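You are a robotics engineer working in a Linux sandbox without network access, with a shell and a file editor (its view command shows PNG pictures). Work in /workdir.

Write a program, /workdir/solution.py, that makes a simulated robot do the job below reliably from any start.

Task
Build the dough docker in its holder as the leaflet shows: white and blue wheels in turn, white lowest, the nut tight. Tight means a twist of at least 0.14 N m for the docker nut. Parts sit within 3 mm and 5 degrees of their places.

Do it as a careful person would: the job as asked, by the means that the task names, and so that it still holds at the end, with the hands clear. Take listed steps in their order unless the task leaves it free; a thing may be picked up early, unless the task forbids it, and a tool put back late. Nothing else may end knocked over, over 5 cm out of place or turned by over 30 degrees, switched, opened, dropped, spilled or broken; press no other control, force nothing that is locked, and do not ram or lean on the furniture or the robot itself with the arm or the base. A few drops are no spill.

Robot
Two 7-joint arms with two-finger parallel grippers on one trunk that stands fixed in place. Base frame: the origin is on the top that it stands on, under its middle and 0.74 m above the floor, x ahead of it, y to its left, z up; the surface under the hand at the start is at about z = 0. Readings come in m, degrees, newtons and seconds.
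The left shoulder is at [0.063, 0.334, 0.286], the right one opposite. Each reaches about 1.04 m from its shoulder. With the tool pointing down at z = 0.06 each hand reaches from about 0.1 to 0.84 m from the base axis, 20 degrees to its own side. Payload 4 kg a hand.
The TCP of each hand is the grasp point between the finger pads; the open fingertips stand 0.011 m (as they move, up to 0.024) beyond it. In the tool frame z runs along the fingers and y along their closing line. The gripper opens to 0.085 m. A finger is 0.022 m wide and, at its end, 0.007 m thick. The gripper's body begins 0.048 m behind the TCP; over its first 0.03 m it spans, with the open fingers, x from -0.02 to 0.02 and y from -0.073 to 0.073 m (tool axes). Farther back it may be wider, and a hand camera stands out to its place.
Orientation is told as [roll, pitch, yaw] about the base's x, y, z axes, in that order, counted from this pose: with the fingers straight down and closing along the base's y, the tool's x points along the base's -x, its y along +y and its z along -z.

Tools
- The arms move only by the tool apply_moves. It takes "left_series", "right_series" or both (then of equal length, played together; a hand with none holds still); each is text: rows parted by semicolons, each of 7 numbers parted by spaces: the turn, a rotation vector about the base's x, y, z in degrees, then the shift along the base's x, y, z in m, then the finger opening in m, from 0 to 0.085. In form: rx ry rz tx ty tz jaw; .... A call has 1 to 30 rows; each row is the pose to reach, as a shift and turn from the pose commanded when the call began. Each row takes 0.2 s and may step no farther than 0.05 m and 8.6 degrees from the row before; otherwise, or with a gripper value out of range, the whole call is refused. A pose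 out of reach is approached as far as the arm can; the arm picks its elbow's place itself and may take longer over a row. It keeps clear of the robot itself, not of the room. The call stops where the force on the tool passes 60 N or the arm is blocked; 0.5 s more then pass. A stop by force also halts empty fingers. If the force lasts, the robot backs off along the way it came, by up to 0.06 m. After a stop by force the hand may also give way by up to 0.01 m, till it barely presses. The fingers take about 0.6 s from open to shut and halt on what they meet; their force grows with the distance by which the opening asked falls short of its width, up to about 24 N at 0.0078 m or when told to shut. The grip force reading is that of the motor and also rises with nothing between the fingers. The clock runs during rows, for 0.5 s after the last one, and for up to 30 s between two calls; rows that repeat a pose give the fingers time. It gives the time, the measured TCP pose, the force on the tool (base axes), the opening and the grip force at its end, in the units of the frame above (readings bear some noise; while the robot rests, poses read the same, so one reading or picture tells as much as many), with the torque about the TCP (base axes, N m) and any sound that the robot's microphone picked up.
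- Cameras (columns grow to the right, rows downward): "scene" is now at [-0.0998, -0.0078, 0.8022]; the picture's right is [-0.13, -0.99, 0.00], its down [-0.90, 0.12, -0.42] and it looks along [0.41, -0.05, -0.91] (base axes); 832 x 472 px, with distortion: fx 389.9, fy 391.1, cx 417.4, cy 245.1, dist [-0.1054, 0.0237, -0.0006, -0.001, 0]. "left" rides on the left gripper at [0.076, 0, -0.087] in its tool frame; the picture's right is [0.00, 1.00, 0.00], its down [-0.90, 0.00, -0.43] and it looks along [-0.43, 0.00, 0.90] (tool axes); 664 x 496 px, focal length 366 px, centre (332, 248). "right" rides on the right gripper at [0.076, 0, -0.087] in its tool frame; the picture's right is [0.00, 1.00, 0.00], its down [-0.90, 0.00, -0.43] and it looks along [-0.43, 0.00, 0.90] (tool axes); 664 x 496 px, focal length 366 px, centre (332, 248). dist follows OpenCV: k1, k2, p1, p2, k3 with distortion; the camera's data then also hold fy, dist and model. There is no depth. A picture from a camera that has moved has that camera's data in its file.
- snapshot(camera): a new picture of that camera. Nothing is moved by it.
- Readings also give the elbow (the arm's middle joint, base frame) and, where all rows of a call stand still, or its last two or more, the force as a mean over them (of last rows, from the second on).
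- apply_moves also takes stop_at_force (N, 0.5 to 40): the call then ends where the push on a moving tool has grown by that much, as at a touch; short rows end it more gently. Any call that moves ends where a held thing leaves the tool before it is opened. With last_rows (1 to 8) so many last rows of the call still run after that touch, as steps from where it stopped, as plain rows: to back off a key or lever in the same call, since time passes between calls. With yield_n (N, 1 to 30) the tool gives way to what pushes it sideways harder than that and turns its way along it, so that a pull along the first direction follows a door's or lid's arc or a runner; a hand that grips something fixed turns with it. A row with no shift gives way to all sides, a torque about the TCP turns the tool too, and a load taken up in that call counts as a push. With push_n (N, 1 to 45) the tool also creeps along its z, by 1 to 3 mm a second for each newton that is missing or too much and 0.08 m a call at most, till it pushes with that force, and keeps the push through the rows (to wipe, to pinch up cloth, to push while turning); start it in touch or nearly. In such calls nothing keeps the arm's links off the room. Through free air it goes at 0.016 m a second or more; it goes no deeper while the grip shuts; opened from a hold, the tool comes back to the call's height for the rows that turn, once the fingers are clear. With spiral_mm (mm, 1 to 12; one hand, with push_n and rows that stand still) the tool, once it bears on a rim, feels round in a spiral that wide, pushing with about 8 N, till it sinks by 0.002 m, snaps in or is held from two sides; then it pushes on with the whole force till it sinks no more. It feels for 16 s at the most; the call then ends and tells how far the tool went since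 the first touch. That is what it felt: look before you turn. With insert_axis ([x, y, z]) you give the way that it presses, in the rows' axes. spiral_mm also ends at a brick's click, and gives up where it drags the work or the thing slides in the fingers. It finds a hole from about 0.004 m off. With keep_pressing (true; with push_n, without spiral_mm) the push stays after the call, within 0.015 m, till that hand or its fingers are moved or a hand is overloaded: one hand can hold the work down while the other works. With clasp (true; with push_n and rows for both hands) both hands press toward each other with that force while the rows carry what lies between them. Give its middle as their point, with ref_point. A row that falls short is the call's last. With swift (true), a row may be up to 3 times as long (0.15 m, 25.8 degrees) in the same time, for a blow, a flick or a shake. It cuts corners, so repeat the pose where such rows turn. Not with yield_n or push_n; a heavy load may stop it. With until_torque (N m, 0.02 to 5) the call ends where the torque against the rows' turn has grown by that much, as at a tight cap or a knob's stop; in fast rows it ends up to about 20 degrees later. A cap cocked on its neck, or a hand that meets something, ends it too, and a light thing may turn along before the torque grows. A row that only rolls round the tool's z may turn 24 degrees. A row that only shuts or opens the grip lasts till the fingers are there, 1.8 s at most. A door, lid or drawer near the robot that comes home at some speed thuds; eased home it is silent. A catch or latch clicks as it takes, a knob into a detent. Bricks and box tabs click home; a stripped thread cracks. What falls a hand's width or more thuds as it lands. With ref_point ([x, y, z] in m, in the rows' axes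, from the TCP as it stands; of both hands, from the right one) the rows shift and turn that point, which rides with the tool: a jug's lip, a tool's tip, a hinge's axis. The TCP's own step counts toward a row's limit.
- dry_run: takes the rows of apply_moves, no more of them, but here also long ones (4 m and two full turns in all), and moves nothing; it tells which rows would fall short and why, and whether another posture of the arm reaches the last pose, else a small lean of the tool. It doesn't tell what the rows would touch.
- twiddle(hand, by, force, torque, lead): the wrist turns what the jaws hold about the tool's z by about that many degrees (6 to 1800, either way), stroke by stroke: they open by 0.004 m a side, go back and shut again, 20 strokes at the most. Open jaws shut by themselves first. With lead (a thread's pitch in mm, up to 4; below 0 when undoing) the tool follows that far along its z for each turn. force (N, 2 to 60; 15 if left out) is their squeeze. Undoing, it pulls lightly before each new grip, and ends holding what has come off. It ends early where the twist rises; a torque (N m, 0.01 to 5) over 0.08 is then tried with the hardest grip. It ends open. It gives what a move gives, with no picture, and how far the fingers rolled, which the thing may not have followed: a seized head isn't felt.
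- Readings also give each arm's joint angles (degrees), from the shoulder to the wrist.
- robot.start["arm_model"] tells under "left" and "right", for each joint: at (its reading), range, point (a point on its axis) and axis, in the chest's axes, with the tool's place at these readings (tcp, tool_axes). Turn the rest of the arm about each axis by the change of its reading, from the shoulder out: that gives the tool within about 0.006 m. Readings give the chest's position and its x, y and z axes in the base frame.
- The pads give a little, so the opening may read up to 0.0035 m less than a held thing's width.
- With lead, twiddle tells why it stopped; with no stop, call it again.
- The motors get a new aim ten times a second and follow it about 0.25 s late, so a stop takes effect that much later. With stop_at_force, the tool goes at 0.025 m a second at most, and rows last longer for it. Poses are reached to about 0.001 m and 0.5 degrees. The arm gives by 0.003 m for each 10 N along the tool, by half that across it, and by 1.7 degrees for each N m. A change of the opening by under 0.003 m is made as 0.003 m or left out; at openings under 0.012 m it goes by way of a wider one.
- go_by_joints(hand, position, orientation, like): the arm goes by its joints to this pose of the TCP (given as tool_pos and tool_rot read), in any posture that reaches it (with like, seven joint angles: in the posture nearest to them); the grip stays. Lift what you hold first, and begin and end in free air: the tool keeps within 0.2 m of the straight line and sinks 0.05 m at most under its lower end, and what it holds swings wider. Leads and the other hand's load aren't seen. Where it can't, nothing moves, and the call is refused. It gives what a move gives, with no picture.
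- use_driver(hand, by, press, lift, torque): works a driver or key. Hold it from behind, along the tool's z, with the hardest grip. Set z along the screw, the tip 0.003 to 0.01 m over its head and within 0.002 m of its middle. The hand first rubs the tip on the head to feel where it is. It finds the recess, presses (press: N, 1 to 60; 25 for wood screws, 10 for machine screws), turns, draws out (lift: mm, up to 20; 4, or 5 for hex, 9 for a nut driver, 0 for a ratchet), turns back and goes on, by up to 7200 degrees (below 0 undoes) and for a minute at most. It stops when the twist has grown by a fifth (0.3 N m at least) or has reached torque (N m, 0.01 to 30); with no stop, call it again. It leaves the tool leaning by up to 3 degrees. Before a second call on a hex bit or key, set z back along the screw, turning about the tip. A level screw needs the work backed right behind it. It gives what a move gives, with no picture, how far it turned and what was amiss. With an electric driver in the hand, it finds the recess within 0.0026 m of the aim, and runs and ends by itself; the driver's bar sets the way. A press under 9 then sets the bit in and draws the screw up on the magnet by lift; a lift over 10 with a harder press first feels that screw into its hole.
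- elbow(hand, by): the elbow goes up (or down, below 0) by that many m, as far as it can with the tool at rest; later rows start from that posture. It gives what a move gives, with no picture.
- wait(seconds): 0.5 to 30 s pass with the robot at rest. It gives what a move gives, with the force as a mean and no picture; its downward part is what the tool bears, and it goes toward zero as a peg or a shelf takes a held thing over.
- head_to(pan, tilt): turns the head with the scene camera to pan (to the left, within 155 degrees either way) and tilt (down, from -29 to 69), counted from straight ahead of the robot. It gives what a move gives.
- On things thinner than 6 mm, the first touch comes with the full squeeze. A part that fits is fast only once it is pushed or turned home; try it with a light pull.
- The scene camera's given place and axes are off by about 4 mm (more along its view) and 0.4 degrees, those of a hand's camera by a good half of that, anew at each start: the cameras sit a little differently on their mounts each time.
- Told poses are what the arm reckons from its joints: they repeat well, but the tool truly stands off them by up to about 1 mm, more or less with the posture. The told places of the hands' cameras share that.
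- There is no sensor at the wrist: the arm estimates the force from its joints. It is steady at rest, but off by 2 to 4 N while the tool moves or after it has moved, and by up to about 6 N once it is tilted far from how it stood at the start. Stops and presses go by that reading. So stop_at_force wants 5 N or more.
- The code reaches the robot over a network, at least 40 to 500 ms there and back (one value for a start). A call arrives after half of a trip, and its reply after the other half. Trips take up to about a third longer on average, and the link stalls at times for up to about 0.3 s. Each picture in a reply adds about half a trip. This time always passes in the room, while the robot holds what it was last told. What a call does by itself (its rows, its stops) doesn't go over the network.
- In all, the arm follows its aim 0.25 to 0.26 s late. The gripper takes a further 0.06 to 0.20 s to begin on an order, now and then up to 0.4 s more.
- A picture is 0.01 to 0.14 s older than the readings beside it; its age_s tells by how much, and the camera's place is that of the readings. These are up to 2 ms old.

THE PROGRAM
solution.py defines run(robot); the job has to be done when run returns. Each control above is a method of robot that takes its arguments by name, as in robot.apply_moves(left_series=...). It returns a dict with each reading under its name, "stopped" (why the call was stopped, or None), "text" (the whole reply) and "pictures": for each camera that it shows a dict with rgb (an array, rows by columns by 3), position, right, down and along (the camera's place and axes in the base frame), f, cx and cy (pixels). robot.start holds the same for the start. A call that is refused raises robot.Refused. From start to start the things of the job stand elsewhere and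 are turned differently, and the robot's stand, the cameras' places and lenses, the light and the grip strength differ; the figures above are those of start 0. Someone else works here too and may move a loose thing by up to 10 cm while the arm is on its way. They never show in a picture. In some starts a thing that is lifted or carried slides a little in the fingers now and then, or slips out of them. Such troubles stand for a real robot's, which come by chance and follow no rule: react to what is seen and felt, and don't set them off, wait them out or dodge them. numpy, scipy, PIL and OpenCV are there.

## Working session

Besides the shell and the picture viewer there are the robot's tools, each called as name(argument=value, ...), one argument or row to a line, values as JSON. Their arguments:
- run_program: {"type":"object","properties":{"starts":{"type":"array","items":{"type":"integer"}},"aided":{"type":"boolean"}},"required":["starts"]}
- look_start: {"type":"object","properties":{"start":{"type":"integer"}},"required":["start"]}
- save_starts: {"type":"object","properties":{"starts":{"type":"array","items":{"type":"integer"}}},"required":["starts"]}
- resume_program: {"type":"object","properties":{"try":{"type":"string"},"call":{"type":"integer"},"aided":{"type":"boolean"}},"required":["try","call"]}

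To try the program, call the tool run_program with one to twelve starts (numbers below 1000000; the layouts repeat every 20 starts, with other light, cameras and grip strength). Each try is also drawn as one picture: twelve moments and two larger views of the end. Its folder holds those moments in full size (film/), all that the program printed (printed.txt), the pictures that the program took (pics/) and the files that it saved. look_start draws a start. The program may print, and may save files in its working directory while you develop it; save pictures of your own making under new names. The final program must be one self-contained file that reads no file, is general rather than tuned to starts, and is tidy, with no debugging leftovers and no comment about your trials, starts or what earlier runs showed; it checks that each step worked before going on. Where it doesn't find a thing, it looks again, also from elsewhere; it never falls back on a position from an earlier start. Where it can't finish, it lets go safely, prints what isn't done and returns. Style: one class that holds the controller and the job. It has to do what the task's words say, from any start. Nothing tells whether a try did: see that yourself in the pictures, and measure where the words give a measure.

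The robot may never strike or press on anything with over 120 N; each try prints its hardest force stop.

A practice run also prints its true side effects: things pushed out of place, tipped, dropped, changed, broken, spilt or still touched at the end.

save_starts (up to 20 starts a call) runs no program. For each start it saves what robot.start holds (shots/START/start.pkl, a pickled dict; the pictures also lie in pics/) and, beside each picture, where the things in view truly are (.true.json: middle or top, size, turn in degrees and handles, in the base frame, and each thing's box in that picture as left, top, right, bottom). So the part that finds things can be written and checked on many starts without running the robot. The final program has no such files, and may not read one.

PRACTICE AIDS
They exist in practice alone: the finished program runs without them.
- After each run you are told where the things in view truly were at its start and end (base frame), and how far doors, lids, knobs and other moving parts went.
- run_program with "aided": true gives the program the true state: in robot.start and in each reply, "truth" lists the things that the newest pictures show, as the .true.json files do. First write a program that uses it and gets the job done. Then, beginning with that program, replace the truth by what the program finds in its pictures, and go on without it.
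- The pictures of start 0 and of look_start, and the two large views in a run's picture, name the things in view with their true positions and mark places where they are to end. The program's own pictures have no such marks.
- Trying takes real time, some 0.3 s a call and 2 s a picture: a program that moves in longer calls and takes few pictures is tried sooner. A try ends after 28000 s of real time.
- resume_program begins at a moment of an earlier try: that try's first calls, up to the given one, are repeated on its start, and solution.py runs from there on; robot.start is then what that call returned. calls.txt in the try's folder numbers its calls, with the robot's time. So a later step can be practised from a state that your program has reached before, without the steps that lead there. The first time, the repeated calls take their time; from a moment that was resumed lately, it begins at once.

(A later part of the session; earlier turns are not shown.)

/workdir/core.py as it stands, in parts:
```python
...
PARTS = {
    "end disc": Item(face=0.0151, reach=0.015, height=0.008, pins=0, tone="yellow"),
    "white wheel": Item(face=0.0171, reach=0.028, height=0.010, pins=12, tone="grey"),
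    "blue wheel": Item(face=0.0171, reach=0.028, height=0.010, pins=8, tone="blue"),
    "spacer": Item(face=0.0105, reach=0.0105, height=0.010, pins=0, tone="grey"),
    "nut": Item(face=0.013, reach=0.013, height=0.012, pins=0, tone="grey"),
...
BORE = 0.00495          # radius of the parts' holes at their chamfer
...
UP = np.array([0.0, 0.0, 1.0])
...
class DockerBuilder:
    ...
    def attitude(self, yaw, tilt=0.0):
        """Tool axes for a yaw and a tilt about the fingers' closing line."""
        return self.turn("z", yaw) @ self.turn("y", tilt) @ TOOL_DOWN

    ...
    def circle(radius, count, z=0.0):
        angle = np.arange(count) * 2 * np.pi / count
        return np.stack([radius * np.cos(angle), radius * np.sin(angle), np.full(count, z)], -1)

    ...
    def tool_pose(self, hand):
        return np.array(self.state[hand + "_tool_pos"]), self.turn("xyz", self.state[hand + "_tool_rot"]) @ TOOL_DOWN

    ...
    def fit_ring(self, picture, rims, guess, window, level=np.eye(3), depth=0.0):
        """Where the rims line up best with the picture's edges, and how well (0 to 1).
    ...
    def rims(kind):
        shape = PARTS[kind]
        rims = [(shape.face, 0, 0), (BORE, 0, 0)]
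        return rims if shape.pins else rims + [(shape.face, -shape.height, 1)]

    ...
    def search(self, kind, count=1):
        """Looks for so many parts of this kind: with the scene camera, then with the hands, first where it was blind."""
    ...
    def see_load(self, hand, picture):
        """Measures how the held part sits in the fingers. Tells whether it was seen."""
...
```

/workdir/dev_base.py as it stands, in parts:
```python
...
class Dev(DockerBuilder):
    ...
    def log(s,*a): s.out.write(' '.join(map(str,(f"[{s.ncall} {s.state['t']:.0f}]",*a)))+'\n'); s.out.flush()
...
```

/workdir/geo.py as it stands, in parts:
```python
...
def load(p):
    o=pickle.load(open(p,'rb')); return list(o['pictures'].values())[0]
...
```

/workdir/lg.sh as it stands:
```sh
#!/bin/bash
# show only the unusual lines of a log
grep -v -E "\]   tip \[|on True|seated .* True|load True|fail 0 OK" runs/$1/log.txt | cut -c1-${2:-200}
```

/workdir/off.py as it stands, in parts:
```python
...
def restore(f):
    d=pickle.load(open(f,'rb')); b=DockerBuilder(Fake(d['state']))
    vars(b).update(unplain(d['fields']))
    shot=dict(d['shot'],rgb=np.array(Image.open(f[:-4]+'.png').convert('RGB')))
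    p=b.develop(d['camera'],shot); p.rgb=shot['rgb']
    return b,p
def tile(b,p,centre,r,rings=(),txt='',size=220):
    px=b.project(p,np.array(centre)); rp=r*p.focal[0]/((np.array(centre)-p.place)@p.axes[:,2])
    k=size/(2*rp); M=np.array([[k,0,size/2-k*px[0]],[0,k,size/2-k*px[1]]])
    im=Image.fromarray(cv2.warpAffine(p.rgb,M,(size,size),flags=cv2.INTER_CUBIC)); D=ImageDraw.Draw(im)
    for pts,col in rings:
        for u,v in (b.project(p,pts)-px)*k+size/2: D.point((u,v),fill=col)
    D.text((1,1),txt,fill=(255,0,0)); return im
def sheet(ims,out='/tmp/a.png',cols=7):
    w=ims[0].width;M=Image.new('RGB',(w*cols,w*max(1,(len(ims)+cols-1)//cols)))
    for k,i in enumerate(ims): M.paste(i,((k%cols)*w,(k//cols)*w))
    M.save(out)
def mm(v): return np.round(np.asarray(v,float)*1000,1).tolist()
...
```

run_program(
  starts=[100,101,102,103,104,105,106,107,108,109,110,119],
)

```text
start 100: the program ran to its end; ended at 787 s after 343 calls; force stops 0; side effects: none; picture: runs/017_start100/film.png
truly, at the start (base frame, m): end disc middle [0.1, -0.066, 0.004], turned 96.0 degrees; white pin wheel middle [0.077, -0.138, 0.005], turned 7.0 degrees; wheel spacer middle [0.129, 0.223, 0.005], turned 146.0 degrees; blue pin wheel middle [0.214, -0.008, 0.005], turned 22.0 degrees; wheel spacer middle [0.212, 0.174, 0.005], turned -40.0 degrees; white pin wheel middle [0.102, 0.051, 0.005], turned -53.0 degrees; wheel spacer middle [0.152, -0.227, 0.005], turned 66.0 degrees; blue pin wheel middle [0.303, 0.294, 0.005], turned 2.0 degrees; wheel spacer middle [0.18, -0.33, 0.005], turned -123.0 degrees; white pin wheel middle [0.281, 0.087, 0.005], turned 20.0 degrees; wheel spacer middle [0.261, -0.11, 0.005], turned 88.0 degrees; blue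 pin wheel middle [0.401, 0.153, 0.005], turned 98.0 degrees; end disc middle [0.249, -0.229, 0.004], turned -179.0 degrees; docker nut middle [0.245, -0.168, 0.006], turned -177.0 degrees; leaflet middle [0.517, -0.113, 0.133], turned -88.0 degrees; docker frame middle [0.345, -0.122, 0.097], turned -90.0 degrees
truly, at the end (base frame, m): white pin wheel middle [0.345, -0.032, 0.13], turned 46.0 degrees; blue pin wheel middle [0.345, -0.032, 0.071], turned 26.0 degrees; white pin wheel middle [0.345, -0.032, 0.09], turned -135.0 degrees; blue pin wheel middle [0.345, -0.032, 0.15], turned -22.0 degrees; white pin wheel middle [0.345, -0.032, 0.051], turned 13.0 degrees; blue pin wheel middle [0.345, -0.032, 0.11], turned 113.0 degrees; end disc middle [0.345, -0.032, 0.159], turned -144.0 degrees; docker nut middle [0.345, -0.032, 0.172], turned -126.0 degrees
The dough docker is built; its nut withstands 0.22 N m.

start 101: the program ran to its end; ended at 697 s after 307 calls; force stops 0; side effects: none; picture: runs/017_start101/film.png
truly, at the start (base frame, m): end disc middle [0.238, 0.031, 0.004], turned 15.0 degrees; white pin wheel middle [0.309, 0.251, 0.005], turned 91.0 degrees; wheel spacer middle [0.412, 0.211, 0.005], turned -26.0 degrees; blue pin wheel middle [0.327, 0.158, 0.005], turned -78.0 degrees; wheel spacer middle [0.256, -0.172, 0.005], turned 122.0 degrees; white pin wheel middle [0.465, 0.048, 0.005], turned -10.0 degrees; wheel spacer middle [0.235, -0.115, 0.005], turned -164.0 degrees; blue pin wheel middle [0.397, 0.285, 0.005], turned 88.0 degrees; wheel spacer middle [0.287, 0.02, 0.005], turned -65.0 degrees; white pin wheel middle [0.442, 0.142, 0.005], turned -120.0 degrees; wheel spacer middle [0.425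, -0.214, 0.005], turned -133.0 degrees; blue pin wheel middle [0.494, 0.301, 0.005], turned 47.0 degrees; end disc middle [0.169, 0.027, 0.004], turned -180.0 degrees; docker nut middle [0.307, -0.172, 0.006], turned -152.0 degrees; docker frame middle [0.395, -0.072, 0.097], turned -90.0 degrees; leaflet middle [0.621, -0.017, 0.133], turned -91.0 degrees
truly, at the end (base frame, m): white pin wheel middle [0.395, 0.017, 0.13], turned 74.0 degrees; blue pin wheel middle [0.395, 0.017, 0.071], turned -114.0 degrees; white pin wheel middle [0.395, 0.017, 0.051], turned -11.0 degrees; blue pin wheel middle [0.395, 0.017, 0.11], turned 67.0 degrees; white pin wheel middle [0.395, 0.017, 0.09], turned -135.0 degrees; blue pin wheel middle [0.395, 0.017, 0.15], turned 22.0 degrees; end disc middle [0.395, 0.017, 0.159], turned -172.0 degrees; docker nut middle [0.395, 0.017, 0.172], turned -121.0 degrees
The dough docker is built; its nut withstands 0.31 N m.

start 102: the program ran to its end; ended at 774 s after 323 calls; force stops 0; side effects: none; picture: runs/017_start102/film.png
truly, at the start (base frame, m): end disc middle [0.231, -0.125, 0.004], turned 168.0 degrees; white pin wheel middle [0.273, -0.298, 0.005], turned -177.0 degrees; wheel spacer middle [0.256, -0.211, 0.005], turned -136.0 degrees; blue pin wheel middle [0.222, -0.039, 0.005], turned 111.0 degrees; wheel spacer middle [0.412, -0.166, 0.005], turned -38.0 degrees; white pin wheel middle [0.371, 0.066, 0.005], turned -44.0 degrees; wheel spacer middle [0.181, -0.221, 0.005], turned 178.0 degrees; blue pin wheel middle [0.02, 0.156, 0.005], turned -166.0 degrees; wheel spacer middle [0.426, -0.282, 0.005], turned 139.0 degrees; white pin wheel middle [0.203, 0.264, 0.005],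 turned 34.0 degrees; wheel spacer middle [0.099, -0.197, 0.005], turned 120.0 degrees; blue pin wheel middle [0.275, 0.102, 0.005], turned 11.0 degrees; end disc middle [0.424, -0.013, 0.004], turned 70.0 degrees; docker nut middle [0.365, -0.325, 0.006], turned 97.0 degrees; docker frame middle [0.345, -0.122, 0.097], turned -90.0 degrees; leaflet middle [0.564, -0.052, 0.133], turned -90.0 degrees
truly, at the end (base frame, m): end disc middle [0.346, -0.033, 0.159], turned 140.0 degrees; white pin wheel middle [0.345, -0.033, 0.09], turned 167.0 degrees; blue pin wheel middle [0.345, -0.033, 0.071], turned 112.0 degrees; wheel spacer middle [0.345, -0.033, 0.14], turned -5.0 degrees; white pin wheel middle [0.345, -0.033, 0.051], turned -73.0 degrees; blue pin wheel middle [0.345, -0.033, 0.15], turned 157.0 degrees; white pin wheel middle [0.345, -0.033, 0.13], turned 45.0 degrees; wheel spacer middle [0.345, -0.033, 0.12], turned 103.0 degrees; blue pin wheel middle [0.345, -0.033, 0.11], turned 23.0 degrees; docker nut middle [0.345, -0.033, 0.172], turned -172.0 degrees
The dough docker is built; its nut withstands 0.24 N m.

start 103: the program ran to its end; ended at 711 s after 331 calls; force stops 0; side effects: none; picture: runs/017_start103/film.png
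truly, at the start (base frame, m): end disc middle [0.115, -0.081, 0.004], turned -34.0 degrees; white pin wheel middle [0.297, 0.005, 0.005], turned -77.0 degrees; wheel spacer middle [0.078, -0.2, 0.005], turned -56.0 degrees; blue pin wheel middle [0.413, -0.136, 0.005], turned -113.0 degrees; wheel spacer middle [0.244, -0.19, 0.005], turned 96.0 degrees; white pin wheel middle [0.263, 0.116, 0.005], turned 46.0 degrees; wheel spacer middle [0.283, -0.306, 0.005], turned 15.0 degrees; blue pin wheel middle [0.103, 0.168, 0.005], turned 31.0 degrees; wheel spacer middle [0.162, -0.24, 0.005], turned 54.0 degrees; white pin wheel middle [0.395, 0.055, 0.005], turned -10.0 degrees; wheel spacer middle [0.243, -0.064, 0.005], turned 60.0 degrees; blue pin wheel middle [0.399, 0.15, 0.005], turned 121.0 degrees; end disc middle [0.222, -0.365, 0.004], turned -124.0 degrees; docker nut middle [0.369, -0.434, 0.006], turned 89.0 degrees; leaflet middle [0.564, -0.152, 0.133], turned -90.0 degrees; docker frame middle [0.345, -0.222, 0.097], turned -90.0 degrees
truly, at the end (base frame, m): white pin wheel middle [0.345, -0.132, 0.051], turned -103.0 degrees; blue pin wheel middle [0.346, -0.132, 0.071], turned -78.0 degrees; white pin wheel middle [0.345, -0.132, 0.13], turned 46.0 degrees; blue pin wheel middle [0.346, -0.132, 0.15], turned -22.0 degrees; white pin wheel middle [0.345, -0.132, 0.09], turned -16.0 degrees; blue pin wheel middle [0.345, -0.132, 0.11], turned 113.0 degrees; end disc middle [0.345, -0.132, 0.159], turned -70.0 degrees; docker nut middle [0.345, -0.132, 0.172], turned 170.0 degrees
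The dough docker is built; its nut withstands 0.23 N m.

start 104: the program ran to its end; ended at 755 s after 363 calls; force stops 0; side effects: none; picture: runs/017_start104/film.png
truly, at the start (base frame, m): end disc middle [0.158, -0.126, 0.004], turned 110.0 degrees; white pin wheel middle [0.363, 0.141, 0.005], turned 133.0 degrees; wheel spacer middle [0.488, 0.045, 0.005], turned 93.0 degrees; blue pin wheel middle [0.273, -0.025, 0.005], turned -3.0 degrees; wheel spacer middle [0.455, -0.045, 0.005], turned -124.0 degrees; white pin wheel middle [0.465, 0.117, 0.005], turned -92.0 degrees; wheel spacer middle [0.317, -0.266, 0.005], turned 126.0 degrees; blue pin wheel middle [0.141, 0.202, 0.005], turned -155.0 degrees; wheel spacer middle [0.235, -0.189, 0.005], turned 14.0 degrees; white pin wheel middle [0.279, -0.116, 0.005], turned 131.0 degrees; wheel spacer middle [0.22, -0.263, 0.005], turned -74.0 degrees; blue pin wheel middle [0.365, 0.28, 0.005], turned -172.0 degrees; end disc middle [0.258, 0.16, 0.004], turned 98.0 degrees; docker nut middle [0.341, -0.209, 0.006], turned 46.0 degrees; docker frame middle [0.395, -0.072, 0.097], turned -90.0 degrees; leaflet middle [0.62, 0.011, 0.133], turned -91.0 degrees
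truly, at the end (base frame, m): white pin wheel middle [0.395, 0.018, 0.09], turned -77.0 degrees; blue pin wheel middle [0.396, 0.018, 0.071], turned -20.0 degrees; wheel spacer middle [0.395, 0.018, 0.14], turned -123.0 degrees; white pin wheel middle [0.396, 0.018, 0.051], turned -137.0 degrees; blue pin wheel middle [0.395, 0.018, 0.15], turned 156.0 degrees; white pin wheel middle [0.395, 0.018, 0.13], turned -165.0 degrees; blue pin wheel middle [0.395, 0.018, 0.11], turned 158.0 degrees; end disc middle [0.395, 0.018, 0.159], turned 70.0 degrees; docker nut middle [0.395, 0.018, 0.172], turned 35.0 degrees
The dough docker is built; its nut withstands 0.24 N m.

start 105: the program ran to its end; ended at 718 s after 337 calls; force stops 0; side effects: none; picture: runs/017_start105/film.png
truly, at the start (base frame, m): end disc middle [0.247, -0.001, 0.004], turned -90.0 degrees; white pin wheel middle [0.356, 0.371, 0.005], turned -83.0 degrees; wheel spacer middle [0.308, -0.068, 0.005], turned 166.0 degrees; blue pin wheel middle [0.463, 0.098, 0.005], turned -134.0 degrees; wheel spacer middle [0.257, 0.423, 0.005], turned -162.0 degrees; white pin wheel middle [0.309, 0.27, 0.005], turned -151.0 degrees; wheel spacer middle [0.279, -0.215, 0.005], turned 12.0 degrees; blue pin wheel middle [0.466, 0.402, 0.005], turned -119.0 degrees; wheel spacer middle [0.212, 0.155, 0.005], turned -12.0 degrees; white pin wheel middle [0.211, 0.277, 0.005], turned -98.0 degrees; wheel spacer middle [0.187, 0.028, 0.005], turned 135.0 degrees; blue pin wheel middle [0.461, 0.278, 0.005], turned -160.0 degrees; end disc middle [0.111, -0.021, 0.004], turned 42.0 degrees; docker nut middle [0.337, 0.142, 0.006], turned 92.0 degrees; docker frame middle [0.395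, 0.028, 0.097], turned -90.0 degrees; leaflet middle [0.614, 0.098, 0.133], turned -90.0 degrees
truly, at the end (base frame, m): white pin wheel middle [0.395, 0.118, 0.09], turned -103.0 degrees; blue pin wheel middle [0.395, 0.118, 0.071], turned -152.0 degrees; white pin wheel middle [0.395, 0.117, 0.051], turned -167.0 degrees; blue pin wheel middle [0.395, 0.117, 0.15], turned -157.0 degrees; white pin wheel middle [0.395, 0.117, 0.13], turned -105.0 degrees; blue pin wheel middle [0.395, 0.117, 0.11], turned 156.0 degrees; end disc middle [0.395, 0.117, 0.159], turned 38.0 degrees; docker nut middle [0.395, 0.117, 0.172], turned -180.0 degrees
The dough docker is built; its nut withstands 0.28 N m.

start 106: the program ran to its end; ended at 932 s after 375 calls; force stops 0; side effects: none; picture: runs/017_start106/film.png
truly, at the start (base frame, m): end disc middle [0.359, -0.272, 0.004], turned -124.0 degrees; white pin wheel middle [0.107, -0.188, 0.005], turned -86.0 degrees; wheel spacer middle [0.033, 0.107, 0.005], turned -17.0 degrees; blue pin wheel middle [0.249, 0.099, 0.005], turned 179.0 degrees; wheel spacer middle [0.19, 0.084, 0.005], turned -65.0 degrees; white pin wheel middle [0.36, -0.021, 0.005], turned -91.0 degrees; wheel spacer middle [0.251, 0.043, 0.005], turned -75.0 degrees; blue pin wheel middle [0.125, 0.138, 0.005], turned 110.0 degrees; wheel spacer middle [0.311, 0.039, 0.005], turned -107.0 degrees; white pin wheel middle [0.288, 0.251, 0.005], turned 148.0 degrees; wheel spacer middle [0.139, -0.282, 0.005], turned 135.0 degrees; blue pin wheel middle [0.196, -0.032, 0.005], turned 157.0 degrees; end disc middle [0.087, 0.04, 0.004], turned 61.0 degrees; docker nut middle [0.193, -0.135, 0.006], turned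 178.0 degrees; docker frame middle [0.295, -0.122, 0.097], turned -90.0 degrees; leaflet middle [0.518, -0.037, 0.133], turned -89.0 degrees
truly, at the end (base frame, m): white pin wheel middle [0.295, -0.032, 0.13], turned -105.0 degrees; blue pin wheel middle [0.295, -0.032, 0.11], turned 158.0 degrees; white pin wheel middle [0.295, -0.032, 0.051], turned -75.0 degrees; blue pin wheel middle [0.295, -0.032, 0.15], turned 68.0 degrees; white pin wheel middle [0.295, -0.032, 0.09], turned 165.0 degrees; blue pin wheel middle [0.295, -0.032, 0.071], turned 113.0 degrees; end disc middle [0.295, -0.032, 0.159], turned 24.0 degrees; docker nut middle [0.295, -0.032, 0.172], turned -132.0 degrees
The dough docker is built; its nut withstands 0.23 N m.

start 107: the program ran to its end; ended at 732 s after 323 calls; force stops 0; side effects: none; picture: runs/017_start107/film.png
truly, at the start (base frame, m): end disc middle [0.168, -0.356, 0.004], turned 78.0 degrees; white pin wheel middle [0.109, -0.067, 0.005], turned 78.0 degrees; wheel spacer middle [0.333, -0.367, 0.005], turned -40.0 degrees; blue pin wheel middle [0.23, 0.188, 0.005], turned -179.0 degrees; wheel spacer middle [0.149, 0.094, 0.005], turned -106.0 degrees; white pin wheel middle [0.363, 0.025, 0.005], turned -38.0 degrees; wheel spacer middle [0.295, -0.093, 0.005], turned 149.0 degrees; blue pin wheel middle [0.486, 0.189, 0.005], turned -161.0 degrees; wheel spacer middle [0.201, -0.188, 0.005], turned -112.0 degrees; white pin wheel middle [0.055, 0.136, 0.005], turned -112.0 degrees; wheel spacer middle [0.255, -0.344, 0.005], turned 77.0 degrees; blue pin wheel middle [0.468, 0.076, 0.005], turned 27.0 degrees; end disc middle [0.24, -0.012, 0.004], turned -169.0 degrees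; docker nut middle [0.259, -0.252, 0.006], turned 97.0 degrees; docker frame middle [0.345, -0.172, 0.097], turned -90.0 degrees; leaflet middle [0.562, -0.197, 0.133], turned -87.0 degrees
truly, at the end (base frame, m): end disc middle [0.345, -0.083, 0.159], turned 47.0 degrees; white pin wheel middle [0.345, -0.083, 0.13], turned 163.0 degrees; blue pin wheel middle [0.345, -0.083, 0.071], turned 158.0 degrees; white pin wheel middle [0.345, -0.083, 0.051], turned -75.0 degrees; blue pin wheel middle [0.345, -0.083, 0.11], turned 114.0 degrees; white pin wheel middle [0.345, -0.083, 0.09], turned -135.0 degrees; blue pin wheel middle [0.345, -0.083, 0.15], turned -66.0 degrees; docker nut middle [0.345, -0.083, 0.172], turned -131.0 degrees
The dough docker is built; its nut withstands 0.23 N m.

start 108: the program ran to its end; ended at 773 s after 343 calls; force stops 0; side effects: none; picture: runs/017_start108/film.png
truly, at the start (base frame, m): end disc middle [0.302, 0.144, 0.004], turned -129.0 degrees; white pin wheel middle [0.15, -0.045, 0.005], turned 161.0 degrees; wheel spacer middle [0.402, 0.016, 0.005], turned 2.0 degrees; blue pin wheel middle [0.223, 0.222, 0.005], turned -162.0 degrees; wheel spacer middle [0.21, -0.368, 0.005], turned 93.0 degrees; white pin wheel middle [0.212, 0.085, 0.005], turned 108.0 degrees; wheel spacer middle [0.273, -0.008, 0.005], turned -124.0 degrees; blue pin wheel middle [0.075, 0.111, 0.005], turned -116.0 degrees; wheel spacer middle [0.112, -0.121, 0.005], turned 145.0 degrees; white pin wheel middle [0.23, -0.145, 0.005], turned -74.0 degrees; wheel spacer middle [0.406, -0.114, 0.005], turned -127.0 degrees; blue pin wheel middle [0.398, 0.242, 0.005], turned -52.0 degrees; end disc middle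 [0.091, -0.205, 0.004], turned -85.0 degrees; docker nut middle [0.191, -0.226, 0.006], turned -70.0 degrees; docker frame middle [0.345, -0.122, 0.097], turned -90.0 degrees; leaflet middle [0.572, -0.125, 0.133], turned -90.0 degrees
truly, at the end (base frame, m): white pin wheel middle [0.345, -0.033, 0.09], turned 135.0 degrees; blue pin wheel middle [0.345, -0.033, 0.071], turned -151.0 degrees; white pin wheel middle [0.345, -0.032, 0.051], turned 81.0 degrees; blue pin wheel middle [0.345, -0.033, 0.15], turned -157.0 degrees; white pin wheel middle [0.345, -0.033, 0.13], turned -15.0 degrees; blue pin wheel middle [0.345, -0.032, 0.11], turned -113.0 degrees; end disc middle [0.346, -0.032, 0.159], turned -107.0 degrees; docker nut middle [0.345, -0.032, 0.172], turned -20.0 degrees
The dough docker is built; its nut withstands 0.22 N m.

start 109: the program ran to its end; ended at 758 s after 357 calls; force stops 0; side effects: none; picture: runs/017_start109/film.png
truly, at the start (base frame, m): end disc middle [0.109, -0.101, 0.004], turned -146.0 degrees; white pin wheel middle [0.189, 0.236, 0.005], turned -9.0 degrees; wheel spacer middle [0.003, 0.149, 0.005], turned -62.0 degrees; blue pin wheel middle [0.167, -0.024, 0.005], turned 138.0 degrees; wheel spacer middle [0.254, 0.064, 0.005], turned -85.0 degrees; white pin wheel middle [0.33, 0.307, 0.005], turned -19.0 degrees; wheel spacer middle [0.429, -0.153, 0.005], turned 116.0 degrees; blue pin wheel middle [0.166, 0.365, 0.005], turned -177.0 degrees; wheel spacer middle [0.362, 0.147, 0.005], turned -119.0 degrees; white pin wheel middle [0.281, 0.208, 0.005], turned 38.0 degrees; wheel spacer middle [0.25, -0.158, 0.005], turned -34.0 degrees; blue pin wheel middle [0.465, 0.332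, 0.005], turned -102.0 degrees; end disc middle [0.406, 0.218, 0.004], turned -119.0 degrees; docker nut middle [0.151, 0.147, 0.006], turned 24.0 degrees; docker frame middle [0.345, -0.022, 0.097], turned -90.0 degrees; leaflet middle [0.565, 0.066, 0.133], turned -88.0 degrees
truly, at the end (base frame, m): end disc middle [0.345, 0.067, 0.159], turned -74.0 degrees; white pin wheel middle [0.345, 0.067, 0.13], turned -75.0 degrees; blue pin wheel middle [0.345, 0.068, 0.071], turned 157.0 degrees; white pin wheel middle [0.345, 0.068, 0.09], turned -78.0 degrees; blue pin wheel middle [0.345, 0.067, 0.15], turned -157.0 degrees; white pin wheel middle [0.345, 0.068, 0.051], turned 16.0 degrees; blue pin wheel middle [0.345, 0.067, 0.11], turned 157.0 degrees; docker nut middle [0.345, 0.068, 0.172], turned -8.0 degrees
The dough docker is built; its nut withstands 0.36 N m.

start 110: the program ran to its end; ended at 704 s after 324 calls; force stops 0; side effects: none; picture: runs/017_start110/film.png
truly, at the start (base frame, m): end disc middle [0.319, -0.37, 0.004], turned -139.0 degrees; white pin wheel middle [0.179, -0.022, 0.005], turned 45.0 degrees; wheel spacer middle [0.296, -0.126, 0.005], turned -165.0 degrees; blue pin wheel middle [0.336, 0.154, 0.005], turned -124.0 degrees; wheel spacer middle [0.49, -0.151, 0.005], turned -7.0 degrees; white pin wheel middle [0.442, 0.138, 0.005], turned 24.0 degrees; wheel spacer middle [0.293, -0.19, 0.005], turned -54.0 degrees; blue pin wheel middle [0.149, 0.218, 0.005], turned -167.0 degrees; wheel spacer middle [0.254, -0.316, 0.005], turned 159.0 degrees; white pin wheel middle [0.193, -0.108, 0.005], turned -93.0 degrees; wheel spacer middle [0.315, -0.007, 0.005], turned 97.0 degrees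; blue pin wheel middle [0.466, 0.32, 0.005], turned 163.0 degrees; end disc middle [0.465, -0.09, 0.004], turned -173.0 degrees; docker nut middle [0.271, -0.076, 0.006], turned -32.0 degrees; leaflet middle [0.614, -0.002, 0.133], turned -90.0 degrees; docker frame middle [0.395, -0.072, 0.097], turned -90.0 degrees
truly, at the end (base frame, m): white pin wheel middle [0.395, 0.018, 0.051], turned 15.0 degrees; blue pin wheel middle [0.395, 0.018, 0.071], turned -153.0 degrees; white pin wheel middle [0.395, 0.018, 0.09], turned 45.0 degrees; blue pin wheel middle [0.395, 0.018, 0.11], turned -157.0 degrees; white pin wheel middle [0.395, 0.018, 0.13], turned -135.0 degrees; blue pin wheel middle [0.396, 0.018, 0.15], turned 157.0 degrees; end disc middle [0.396, 0.018, 0.159], turned 155.0 degrees; docker nut middle [0.395, 0.018, 0.172], turned -2.0 degrees
The dough docker is built; its nut withstands 0.27 N m.

start 119: the program ran to its end; ended at 765 s after 339 calls; force stops 0; side effects: none; picture: runs/017_start119/film.png
truly, at the start (base frame, m): end disc middle [0.196, -0.204, 0.004], turned 126.0 degrees; white pin wheel middle [0.26, -0.119, 0.005], turned 100.0 degrees; wheel spacer middle [0.282, 0.059, 0.005], turned -60.0 degrees; blue pin wheel middle [0.301, 0.274, 0.005], turned -96.0 degrees; wheel spacer middle [0.091, -0.151, 0.005], turned -143.0 degrees; white pin wheel middle [0.391, 0.152, 0.005], turned -8.0 degrees; wheel spacer middle [0.136, -0.163, 0.005], turned 87.0 degrees; blue pin wheel middle [0.249, 0.145, 0.005], turned -2.0 degrees; wheel spacer middle [0.235, 0.036, 0.005], turned 87.0 degrees; white pin wheel middle [0.125, 0.209, 0.005], turned -33.0 degrees; wheel spacer middle [0.268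, -0.239, 0.005], turned -72.0 degrees; blue pin wheel middle [0.441, 0.291, 0.005], turned -112.0 degrees; end disc middle [0.132, -0.288, 0.004], turned 2.0 degrees; docker nut middle [0.148, 0.017, 0.006], turned -119.0 degrees; docker frame middle [0.345, -0.072, 0.097], turned -90.0 degrees; leaflet middle [0.558, -0.003, 0.133], turned -89.0 degrees
truly, at the end (base frame, m): white pin wheel middle [0.345, 0.018, 0.09], turned -104.0 degrees; blue pin wheel middle [0.346, 0.017, 0.15], turned -112.0 degrees; white pin wheel middle [0.345, 0.017, 0.051], turned -11.0 degrees; blue pin wheel middle [0.345, 0.017, 0.071], turned -62.0 degrees; white pin wheel middle [0.345, 0.018, 0.13], turned -15.0 degrees; blue pin wheel middle [0.345, 0.018, 0.11], turned -109.0 degrees; end disc middle [0.346, 0.017, 0.159], turned 6.0 degrees; docker nut middle [0.345, 0.017, 0.172], turned -79.0 degrees
The dough docker is built; its nut withstands 0.25 N m.
```

```bash
cd /workdir; for s in 100 101 102 103 104 105 106 107 108 109 110 119; do echo == $s; ./lg.sh 017_start$s 170 | grep -v -E "survey|calibrated|twiddle|tw real|TWIST|force changed by as much" ; done
```

```text
== 100
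[235 441] take right blue wheel [302.8, 296.0] moved [0.1, -2.0] yaw -156 tilt 0 room 13 fail 0 no 0.0684
== 101
== 102
== 103
[197 319] take left white wheel [262.9, 117.3] moved [-0.9, -2.1] yaw -179 tilt 0 room 58 fail 0 no 0.0689
== 104
[51 102]    apply_moves   [0.3971, 0.0179, 0.1977] [0.5, 0.6, -1.1] ['heard: thud']
[56 106] seated 1 white wheel False []
[56 106] SEARCH white wheel 3
[58 109]   truth []
[58 109] search -> True
[61 118] take left white wheel [481.5, 3.7] moved [0.9, 4.5] yaw -140 tilt 0 room 11 fail 0 no 0.0679
[139 224]    apply_moves STOP row 4 (left hand): the held thing left the tool; the commanded pose is now the measured one [0.357, 0.054, 0.2352] [1.4, -1.1, -0.7] []
[139 224]   on False
[144 229] seated 5 white wheel False []
[144 229] SEARCH white wheel 2
[146 232]   truth []
[146 232] search -> True
== 105
[276 439] SET DOWN left
== 106
[61 147] take right spacer [310.4, 38.8] moved [0.3, -0.5] yaw -130 tilt 0 room 13 fail 1 no 0.0329
[173 348] SET DOWN right
[174 351]    go_by_joints STOP stopped (right hand): the held thing left the tool; the commanded pose is now the measured one [0.4142, -0.429, 0.2341] [0.8, 1.0, -1.0] ['
[178 358] SEARCH spacer 1
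[180 362]   truth []
[180 362] search -> True
[236 501] take right spacer [459.5, -643.3] moved [2.7, -0.6] yaw -116 tilt -16 room 13 fail 0 no 0.0329
[243 514] SET DOWN right
== 107
== 108
== 109
[239 393] SET DOWN right
[252 414] SET DOWN right
[260 427] take right blue wheel [250.0, 300.0] moved [-0.2, 0.2] yaw 157 tilt 0 room 55 fail 0 no 0.0689
== 110
== 119
[260 464] SET DOWN left
```

View /workdir/runs/017_start106/film.png

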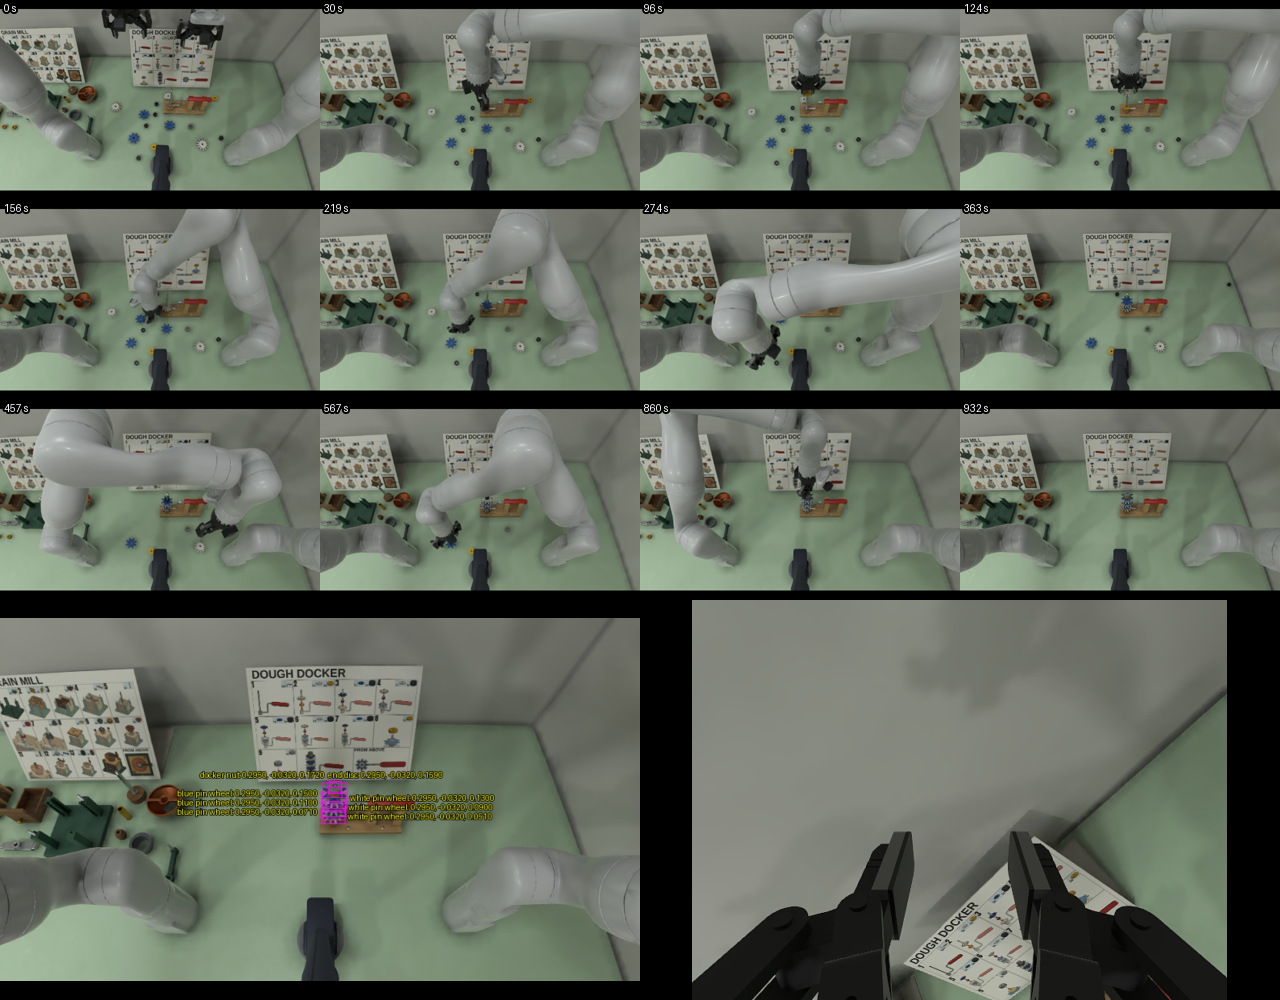

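```bash
cd /workdir && sed -n '/^\[4[0-9] /,/^\[6[0-9] /p' runs/017_start104/log.txt | cut -c1-220 | head -14; echo; sed -n '/^\[23[0-9] /,/^\[27[0-9] /p' runs/017_start109/log.txt | cut -c1-220; grep -B3 "SET DOWN" runs/017_start{105,106,119}/log.txt | grep take | cut -c1-200; sed -n 44,57p runs/017_start104/calls.txt
```

```text
[45 92] take left white wheel [464.7, 116.7] moved [-0.4, 1.1] yaw -167 tilt 0 room 18 fail 0 OK 0.0549
[47 94]   load True [0.7, 0.0, 16.2] -> [-2.3, 0.4, 16.9] 0 0.0549
[47 94]   tip [394.4, 17.6]
[49 99]    apply_moves STOP row 9 (left hand): force changed by as much as was asked; the commanded pose now lies on the row's line, as fa [0.397, 0.018, 0.1977] [0.2, -0.1, 1.2] []
[49 99]   on True
[50 100]    apply_moves STOP row 3 (left hand): force changed by as much as was asked; the commanded pose now lies on the row's line, as fa [0.3969, 0.0179, 0.1976] [0.5, 0.6, -1.2] []
[51 102]    apply_moves   [0.3971, 0.0179, 0.1977] [0.5, 0.6, -1.1] ['heard: thud']
[56 106] seated 1 white wheel False []
[56 106] SEARCH white wheel 3
[58 109]   truth []
[58 109] search -> True
[61 118] take left white wheel [481.5, 3.7] moved [0.9, 4.5] yaw -140 tilt 0 room 11 fail 0 no 0.0679

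[231 379] seated 10 spacer True 
[239 393] take right blue wheel [166.0, 365.9] moved [-0.0, -1.3] yaw 138 tilt -8 room 6 fail 0 OK 0.0559
[239 393] SET DOWN right
[252 414] take right blue wheel [220.0, 330.0] moved [0.2, 0.1] yaw 135 tilt -8 room 54 fail 0 OK 0.0559
[252 414] SET DOWN right
[260 427] take right blue wheel [250.0, 300.0] moved [-0.2, 0.2] yaw 157 tilt 0 room 55 fail 0 no 0.0689
[267 436] take right blue wheel [249.8, 300.2] moved [-0.3, 0.5] yaw 168 tilt 0 room 55 fail 0 OK 0.0533
[270 440]   load True [0.3, -0.0, 15.9] -> [-0.2, 0.1, 17.1] 0 0.0533
runs/017_start105/log.txt-[276 439] take left nut [336.7, 140.5] moved [-0.3, 0.6] yaw 10 tilt -16 room 9 fail 0 OK 0.0264
runs/017_start106/log.txt-[173 348] take right spacer [138.2, -282.0] moved [1.0, 0.3] yaw 170 tilt -35 room 16 fail 0 OK 0.0201
runs/017_start106/log.txt-[236 501] take right spacer [459.5, -643.3] moved [2.7, -0.6] yaw -116 tilt -16 room 13 fail 0 no 0.0329
runs/017_start106/log.txt-[243 514] take right spacer [462.2, -643.9] moved [-0.0, -0.2] yaw -116 tilt -16 room 13 fail 0 OK 0.0208
runs/017_start119/log.txt-[260 464] take left end disc [132.1, -287.7] moved [0.0, -0.2] yaw -148 tilt -25 room 22 fail 0 OK 0.0292
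44 90.2 s apply_moves
45 92.3 s apply_moves
46 93.9 s apply_moves
47 94.0 s snapshot
48 96.7 s apply_moves
49 99.2 s apply_moves
50 100.4 s apply_moves
51 101.8 s apply_moves
52 102.8 s apply_moves
53 103.5 s apply_moves
54 103.6 s snapshot
55 105.7 s apply_moves
56 105.8 s snapshot
57 108.9 s go_by_joints
```

```bash
cd /workdir && cat > t35.py <<'E'
import glob,re
n=0
for f in sorted(glob.glob('runs/01[2-7]_*/log.txt')):
    L=open(f).read().split('\n'); kind=None; seg=[]
    for i,l in enumerate(L):
        m=re.search(r'take (left|right) ([a-z ]+?) \[',l)
        if m: kind=m.group(2); seg=[]
        m=re.search(r'load True .*-> \[(.*?)\] (\S+)',l)
        if m: mid=m.group(1); tilt=m.group(2)
        m=re.search(r'STOP (row \d+).*force changed.*?\[([-\d.]+), ([-\d.]+), ([-\d.]+)\] \[(.*?)\]',l)
        if m and float(m.group(4))>0.12:
            h={'nut':.012,'end disc':.008}.get(kind,.01)
            seg.append(f"{m.group(1)} sunk {(.179+h/2+float(mid.split(',')[2])/1000-float(m.group(4)))*1000:.1f}")
        if '  on ' in l: seg.append(l.split()[-1])
        if 'seated' in l or 'twiddle' in l:
            if seg: n+=1
            if any('row' in s for s in seg) and (kind!='nut' or len(seg)>2 or 1): print(f.split('/')[1],kind,mid,seg,l.split(']')[1][:28])
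            seg=[]
print(n)
E
python3 t35.py | cut -c1-190
```

```text
012_start1 nut -0.9, 1.2, 19.1 ['True', 'row 5 sunk 5.5']     twiddle   [0.3958, 0.018
012_start11 nut -1.0, 1.1, 20.4 ['True', 'row 5 sunk 8.0']     twiddle   [0.3461, -0.13
012_start13 nut 0.4, -1.1, 19.5 ['row 9 sunk 5.8', 'True', 'row 4 sunk 5.8']     twiddle   [0.3953, 0.118
012_start16 nut -1.7, 0.0, 19.3 ['True', 'row 5 sunk 6.5']     twiddle   [0.3936, -0.08
012_start18 nut -0.4, 0.3, 19.4 ['row 9 sunk 5.7', 'True', 'row 4 sunk 5.7']     twiddle   [0.295, -0.032
012_start2 nut -0.5, -0.3, 19.7 ['True', 'row 5 sunk 7.0']     twiddle   [0.347, -0.033
012_start3 nut -0.5, 0.1, 20.2 ['True', 'row 5 sunk 7.2']     twiddle   [0.344, -0.132
012_start6 nut 0.3, 0.2, 20.3 ['row 9 sunk 5.7', 'True', 'row 5 sunk 7.1']     twiddle   [0.295, -0.032
012_start9 nut 0.4, 0.2, 19.3 ['True', 'row 4 sunk 5.5']     twiddle   [0.345, 0.0676
013_start0 nut -0.5, 0.9, 20.6 ['True', 'row 5 sunk 8.3']     twiddle   [0.3444, -0.03
013_start4 nut -0.2, 0.0, 20.1 ['True', 'row 5 sunk 7.1']     twiddle   [0.3945, 0.018
015_start20 nut -0.1, -0.2, 19.8 ['True', 'row 5 sunk 6.2']     twiddle   [0.3445, -0.03
015_start24 nut -0.4, 0.1, 19.6 ['True', 'row 5 sunk 5.7']     twiddle   [0.396, 0.0183
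015_start25 nut -0.4, -0.0, 20.0 ['True', 'row 5 sunk 7.3']     twiddle   [0.3942, 0.118
015_start28 nut -0.7, 0.7, 19.8 ['row 9 sunk 5.8', 'True', 'row 5 sunk 7.0']     twiddle   [0.3455, -0.03
015_start30 nut 0.2, -0.3, 20.3 ['row 9 sunk 3.2', 'True', 'row 5 sunk 6.9']     twiddle   [0.3956, 0.018
015_start32 nut -0.8, -0.3, 19.4 ['True', 'row 5 sunk 5.6']     twiddle   [0.3949, 0.017
015_start34 nut -0.7, 0.1, 20.2 ['True', 'row 5 sunk 6.9']     twiddle   [0.3453, 0.067
015_start35 nut -1.0, 1.0, 19.4 ['row 9 sunk 5.5', 'True', 'row 5 sunk 5.4']     twiddle   [0.3452, 0.167
015_start37 nut -0.7, 0.3, 18.9 ['row 9 sunk 5.1', 'True', 'row 5 sunk 5.0']     twiddle   [0.395, 0.0179
015_start41 nut -0.0, 0.7, 19.1 ['row 9 sunk 5.4', 'True', 'row 5 sunk 5.3']     twiddle   [0.3945, 0.018
015_start41 nut 0.4, 0.8, 19.5 ['row 9 sunk 5.7', 'True']  seated 0 nut True 
015_start41 nut 0.4, 0.8, 19.5 ['row 5 sunk 6.0']     twiddle   [0.3952, 0.018
016_start47 white wheel 1.2, 0.0, 12.9 ['True', 'row 6 sunk 22.7']  seated 1 white wheel True 
017_start100 nut -0.1, -0.8, 19.9 ['True', 'row 5 sunk 6.2']     twiddle   [0.345, -0.030
017_start101 nut -0.2, 0.7, 19.1 ['True', 'row 5 sunk 5.1']     twiddle   [0.396, 0.0178
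017_start102 nut -0.8, 0.1, 19.5 ['True', 'row 5 sunk 5.6']     twiddle   [0.3454, -0.03
017_start103 nut 0.9, -0.4, 19.0 ['row 9 sunk 5.2', 'True', 'row 3 sunk 5.2']     twiddle   [0.3451, -0.13
017_start104 white wheel -2.3, 0.4, 16.9 ['row 9 sunk 3.2', 'True', 'row 3 sunk 3.3']  seated 1 white wheel False 
017_start104 nut -0.1, -0.1, 19.4 ['row 9 sunk 5.6', 'True', 'row 5 sunk 5.7']     twiddle   [0.3953, 0.018
017_start105 nut -1.9, 1.2, 20.0 ['True', 'row 5 sunk 7.2']     twiddle   [0.3949, 0.117
017_start106 nut -0.2, -0.4, 20.0 ['row 9 sunk 6.1', 'True', 'row 5 sunk 6.0']     twiddle   [0.2948, -0.03
017_start107 nut -1.7, 0.6, 19.9 ['row 9 sunk 6.1', 'True', 'row 5 sunk 6.4']     twiddle   [0.3444, -0.08
017_start108 nut -0.8, 0.5, 19.7 ['True', 'row 5 sunk 6.1']     twiddle   [0.3451, -0.03
017_start109 nut 0.0, 0.2, 20.0 ['True', 'row 5 sunk 7.1']     twiddle   [0.3453, 0.068
017_start110 nut 0.0, 0.1, 19.2 ['True', 'row 5 sunk 5.7']     twiddle   [0.3944, 0.018
017_start119 nut 0.3, -0.3, 19.3 ['row 9 sunk 5.7', 'True', 'row 5 sunk 5.8']     twiddle   [0.3446, 0.018
600
```

```bash
cd /workdir && cat > t36.py <<'E'
from off import *
b,p=restore(glob.glob('runs/017_start104/d0047*.pkl')[0]); h='left'; load=b.held[h]
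pl,at=b.tool_pose(h); m0=load.middle.copy(); b.see_load(h,p); print(mm(m0),mm(load.middle),load.tilt)
ims=[]
for m,c in ((m0,(0,255,0)),(load.middle,(255,0,0))):
    top=pl+at@m+0.005*UP
    ims.append(tile(b,p,top,0.04,[(top+b.circle(r,90),c) for r in (0.0171,BORE)],size=600))
sheet(ims,cols=2)
load.middle=m0
for change in (0,*np.arange(-27,28,3)):
    level = at @ b.attitude(0, change).T; half = level[:, 2] * 0.005
    top, fit = b.fit_ring(p, b.rims(load.kind), pl + at @ m0 + half,(0.009, 0.002), level, depth=0.008)
    print(change,round(fit,2),mm(at.T@(top-half-pl)))
E
python3 t36.py
```

```text
[0.7, 0.0, 16.2] [-2.3, 0.4, 16.9] 0
0 0.32 [-2.3, 0.4, 16.9]
-27 0.17 [2.0, 0.3, 12.7]
-24 0.19 [1.6, 0.4, 13.4]
-21 0.22 [0.8, 0.4, 14.2]
-18 0.23 [0.2, 0.3, 13.9]
-15 0.26 [-0.7, 0.1, 14.8]
-12 0.26 [-0.9, 0.1, 15.0]
-9 0.28 [-0.4, 0.6, 16.0]
-6 0.29 [-0.7, 0.7, 16.1]
-3 0.29 [-1.5, 0.3, 15.9]
0 0.32 [-2.3, 0.4, 16.9]
3 0.32 [-4.4, 0.2, 19.1]
6 0.31 [-4.8, 0.3, 19.2]
9 0.29 [-7.0, 0.2, 21.7]
12 0.29 [-8.6, 0.4, 23.5]
15 0.26 [-8.7, 0.4, 23.3]
18 0.24 [-8.7, 0.3, 23.1]
21 0.21 [-8.7, 0.3, 22.9]
24 0.2 [-8.8, 0.2, 22.7]
27 0.17 [-5.2, 0.6, 16.1]
```

View /tmp/a.png

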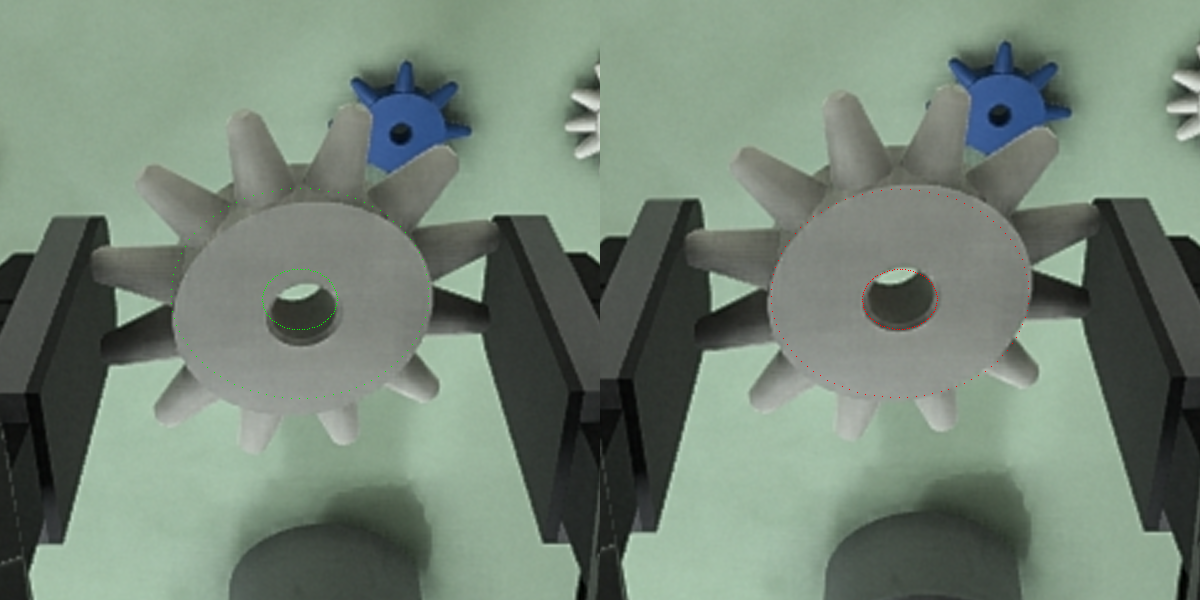

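```bash
cd /workdir && nproc && cat > t37.py <<'E'
from off import *
from multiprocessing import Pool
def one(f):
    b,p=restore(f); h=p.camera; load=b.held[h]; pl,at=b.tool_pose(h); fits=[]
    for change in (0,*np.arange(-27,28,3)):
        level = at @ b.attitude(0, load.tilt+change).T; half = level[:, 2] * PARTS[load.kind].height/2
        top, fit = b.fit_ring(p, b.rims(load.kind), pl + at @ load.middle + half,(0.009, 0.002), level, depth=0.008)
        fits.append((fit + 0.06 * (change == 0),change,mm(at.T@(top-half-pl)-load.middle)))
        if fits[0][0]>0.56: break
    return (f,load.kind,*max(fits))
R=Pool(4).map(one,sorted(glob.glob('runs/01[2567]_*/d*_onto_tip_*.pkl')))
for k in PARTS:
    v=np.array([r[2] for r in R if r[1]==k]); print(k,len(v),np.percentile(v,[0,1,5,25,50,100]).round(2))
for r in sorted(R,key=lambda r:r[2])[:22]: print(r[0][5:26],r[1],round(r[2],2),r[3],r[4])
print([ (r[0][5:22],r[1],round(r[2],2),int(r[3]),r[4]) for r in R if r[3] or np.abs(r[4]).max()>2.5])
E
time python3 t37.py
```

```text
2
end disc 75 [0.61 0.62 0.63 0.67 0.7  0.77]
white wheel 119 [0.34 0.38 0.44 0.56 0.6  0.73]
blue wheel 111 [0.43 0.45 0.54 0.62 0.69 0.79]
spacer 185 [0.48 0.51 0.55 0.62 0.66 0.8 ]
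nut 32 [0.66 0.68 0.72 0.75 0.82 0.87]
016_start47/d0050_ont white wheel 0.34 0 [0.8, 0.0, -3.2]
017_start104/d0047_on white wheel 0.38 0 [-3.1, 0.4, 0.7]
017_start106/d0225_on white wheel 0.39 0 [0.4, -0.0, -3.3]
015_start28/d0251_ont blue wheel 0.43 0 [-1.6, -0.0, -0.3]
017_start108/d0118_on white wheel 0.43 0 [-0.8, 0.1, 0.8]
017_start100/d0047_on white wheel 0.43 0 [-0.7, 0.0, -1.4]
017_start103/d0047_on white wheel 0.44 0 [-0.3, 0.3, -1.7]
017_start108/d0243_on blue wheel 0.45 0 [-1.5, -0.2, -0.8]
012_start18/d0051_ont white wheel 0.45 0 [-0.8, -0.1, -1.3]
017_start108/d0047_on white wheel 0.46 0 [-0.6, 0.3, 1.0]
016_start48/d0048_ont white wheel 0.47 0 [0.0, 0.0, 0.7]
016_start42/d0046_ont white wheel 0.47 0 [-1.2, -0.4, 1.4]
015_start28/d0055_ont white wheel 0.47 0 [-1.2, -0.7, 1.2]
016_start46/d0047_ont white wheel 0.48 0 [-0.1, 0.1, 0.1]
012_start1/d0050_onto white wheel 0.48 0 [0.6, 0.7, -1.8]
012_start18/d0105_ont spacer 0.48 0 [-0.1, 0.3, 0.6]
015_start28/d0126_ont white wheel 0.48 0 [-0.9, -0.2, 1.0]
017_start102/d0046_on white wheel 0.49 0 [0.0, 0.0, 1.1]
012_start18/d0216_ont white wheel 0.49 0 [0.1, 0.3, 0.1]
017_start108/d0188_on spacer 0.5 0 [-0.8, 0.3, 1.3]
017_start102/d0205_on white wheel 0.5 0 [-0.2, -0.0, 0.7]
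016_start46/d0118_ont white wheel 0.5 0 [0.0, 0.3, 0.4]
[('015_start24/d0133', 'spacer', np.float64(0.77), 0, [-1.4, 0.1, 2.6]), ('015_start32/d0170', 'spacer', np.float64(0.66), 0, [-0.3, 0.4, 2.6]), ('016_start47/d0050', 'white wheel', np.float64(0.34), 0, [0.8, 0.0, -3.2]), ('017_start103/d026', 'end disc', np.float64(0.68), 0, [-1.3, 0.4, 2.9]), ('017_start104/d004', 'white wheel', np.float64(0.38), 0, [-3.1, 0.4, 0.7]), ('017_start106/d022', 'white wheel', np.float64(0.39), 0, [0.4, -0.0, -3.3])]
real	1m14.251s
user	2m6.983s
sys	0m13.948s
```

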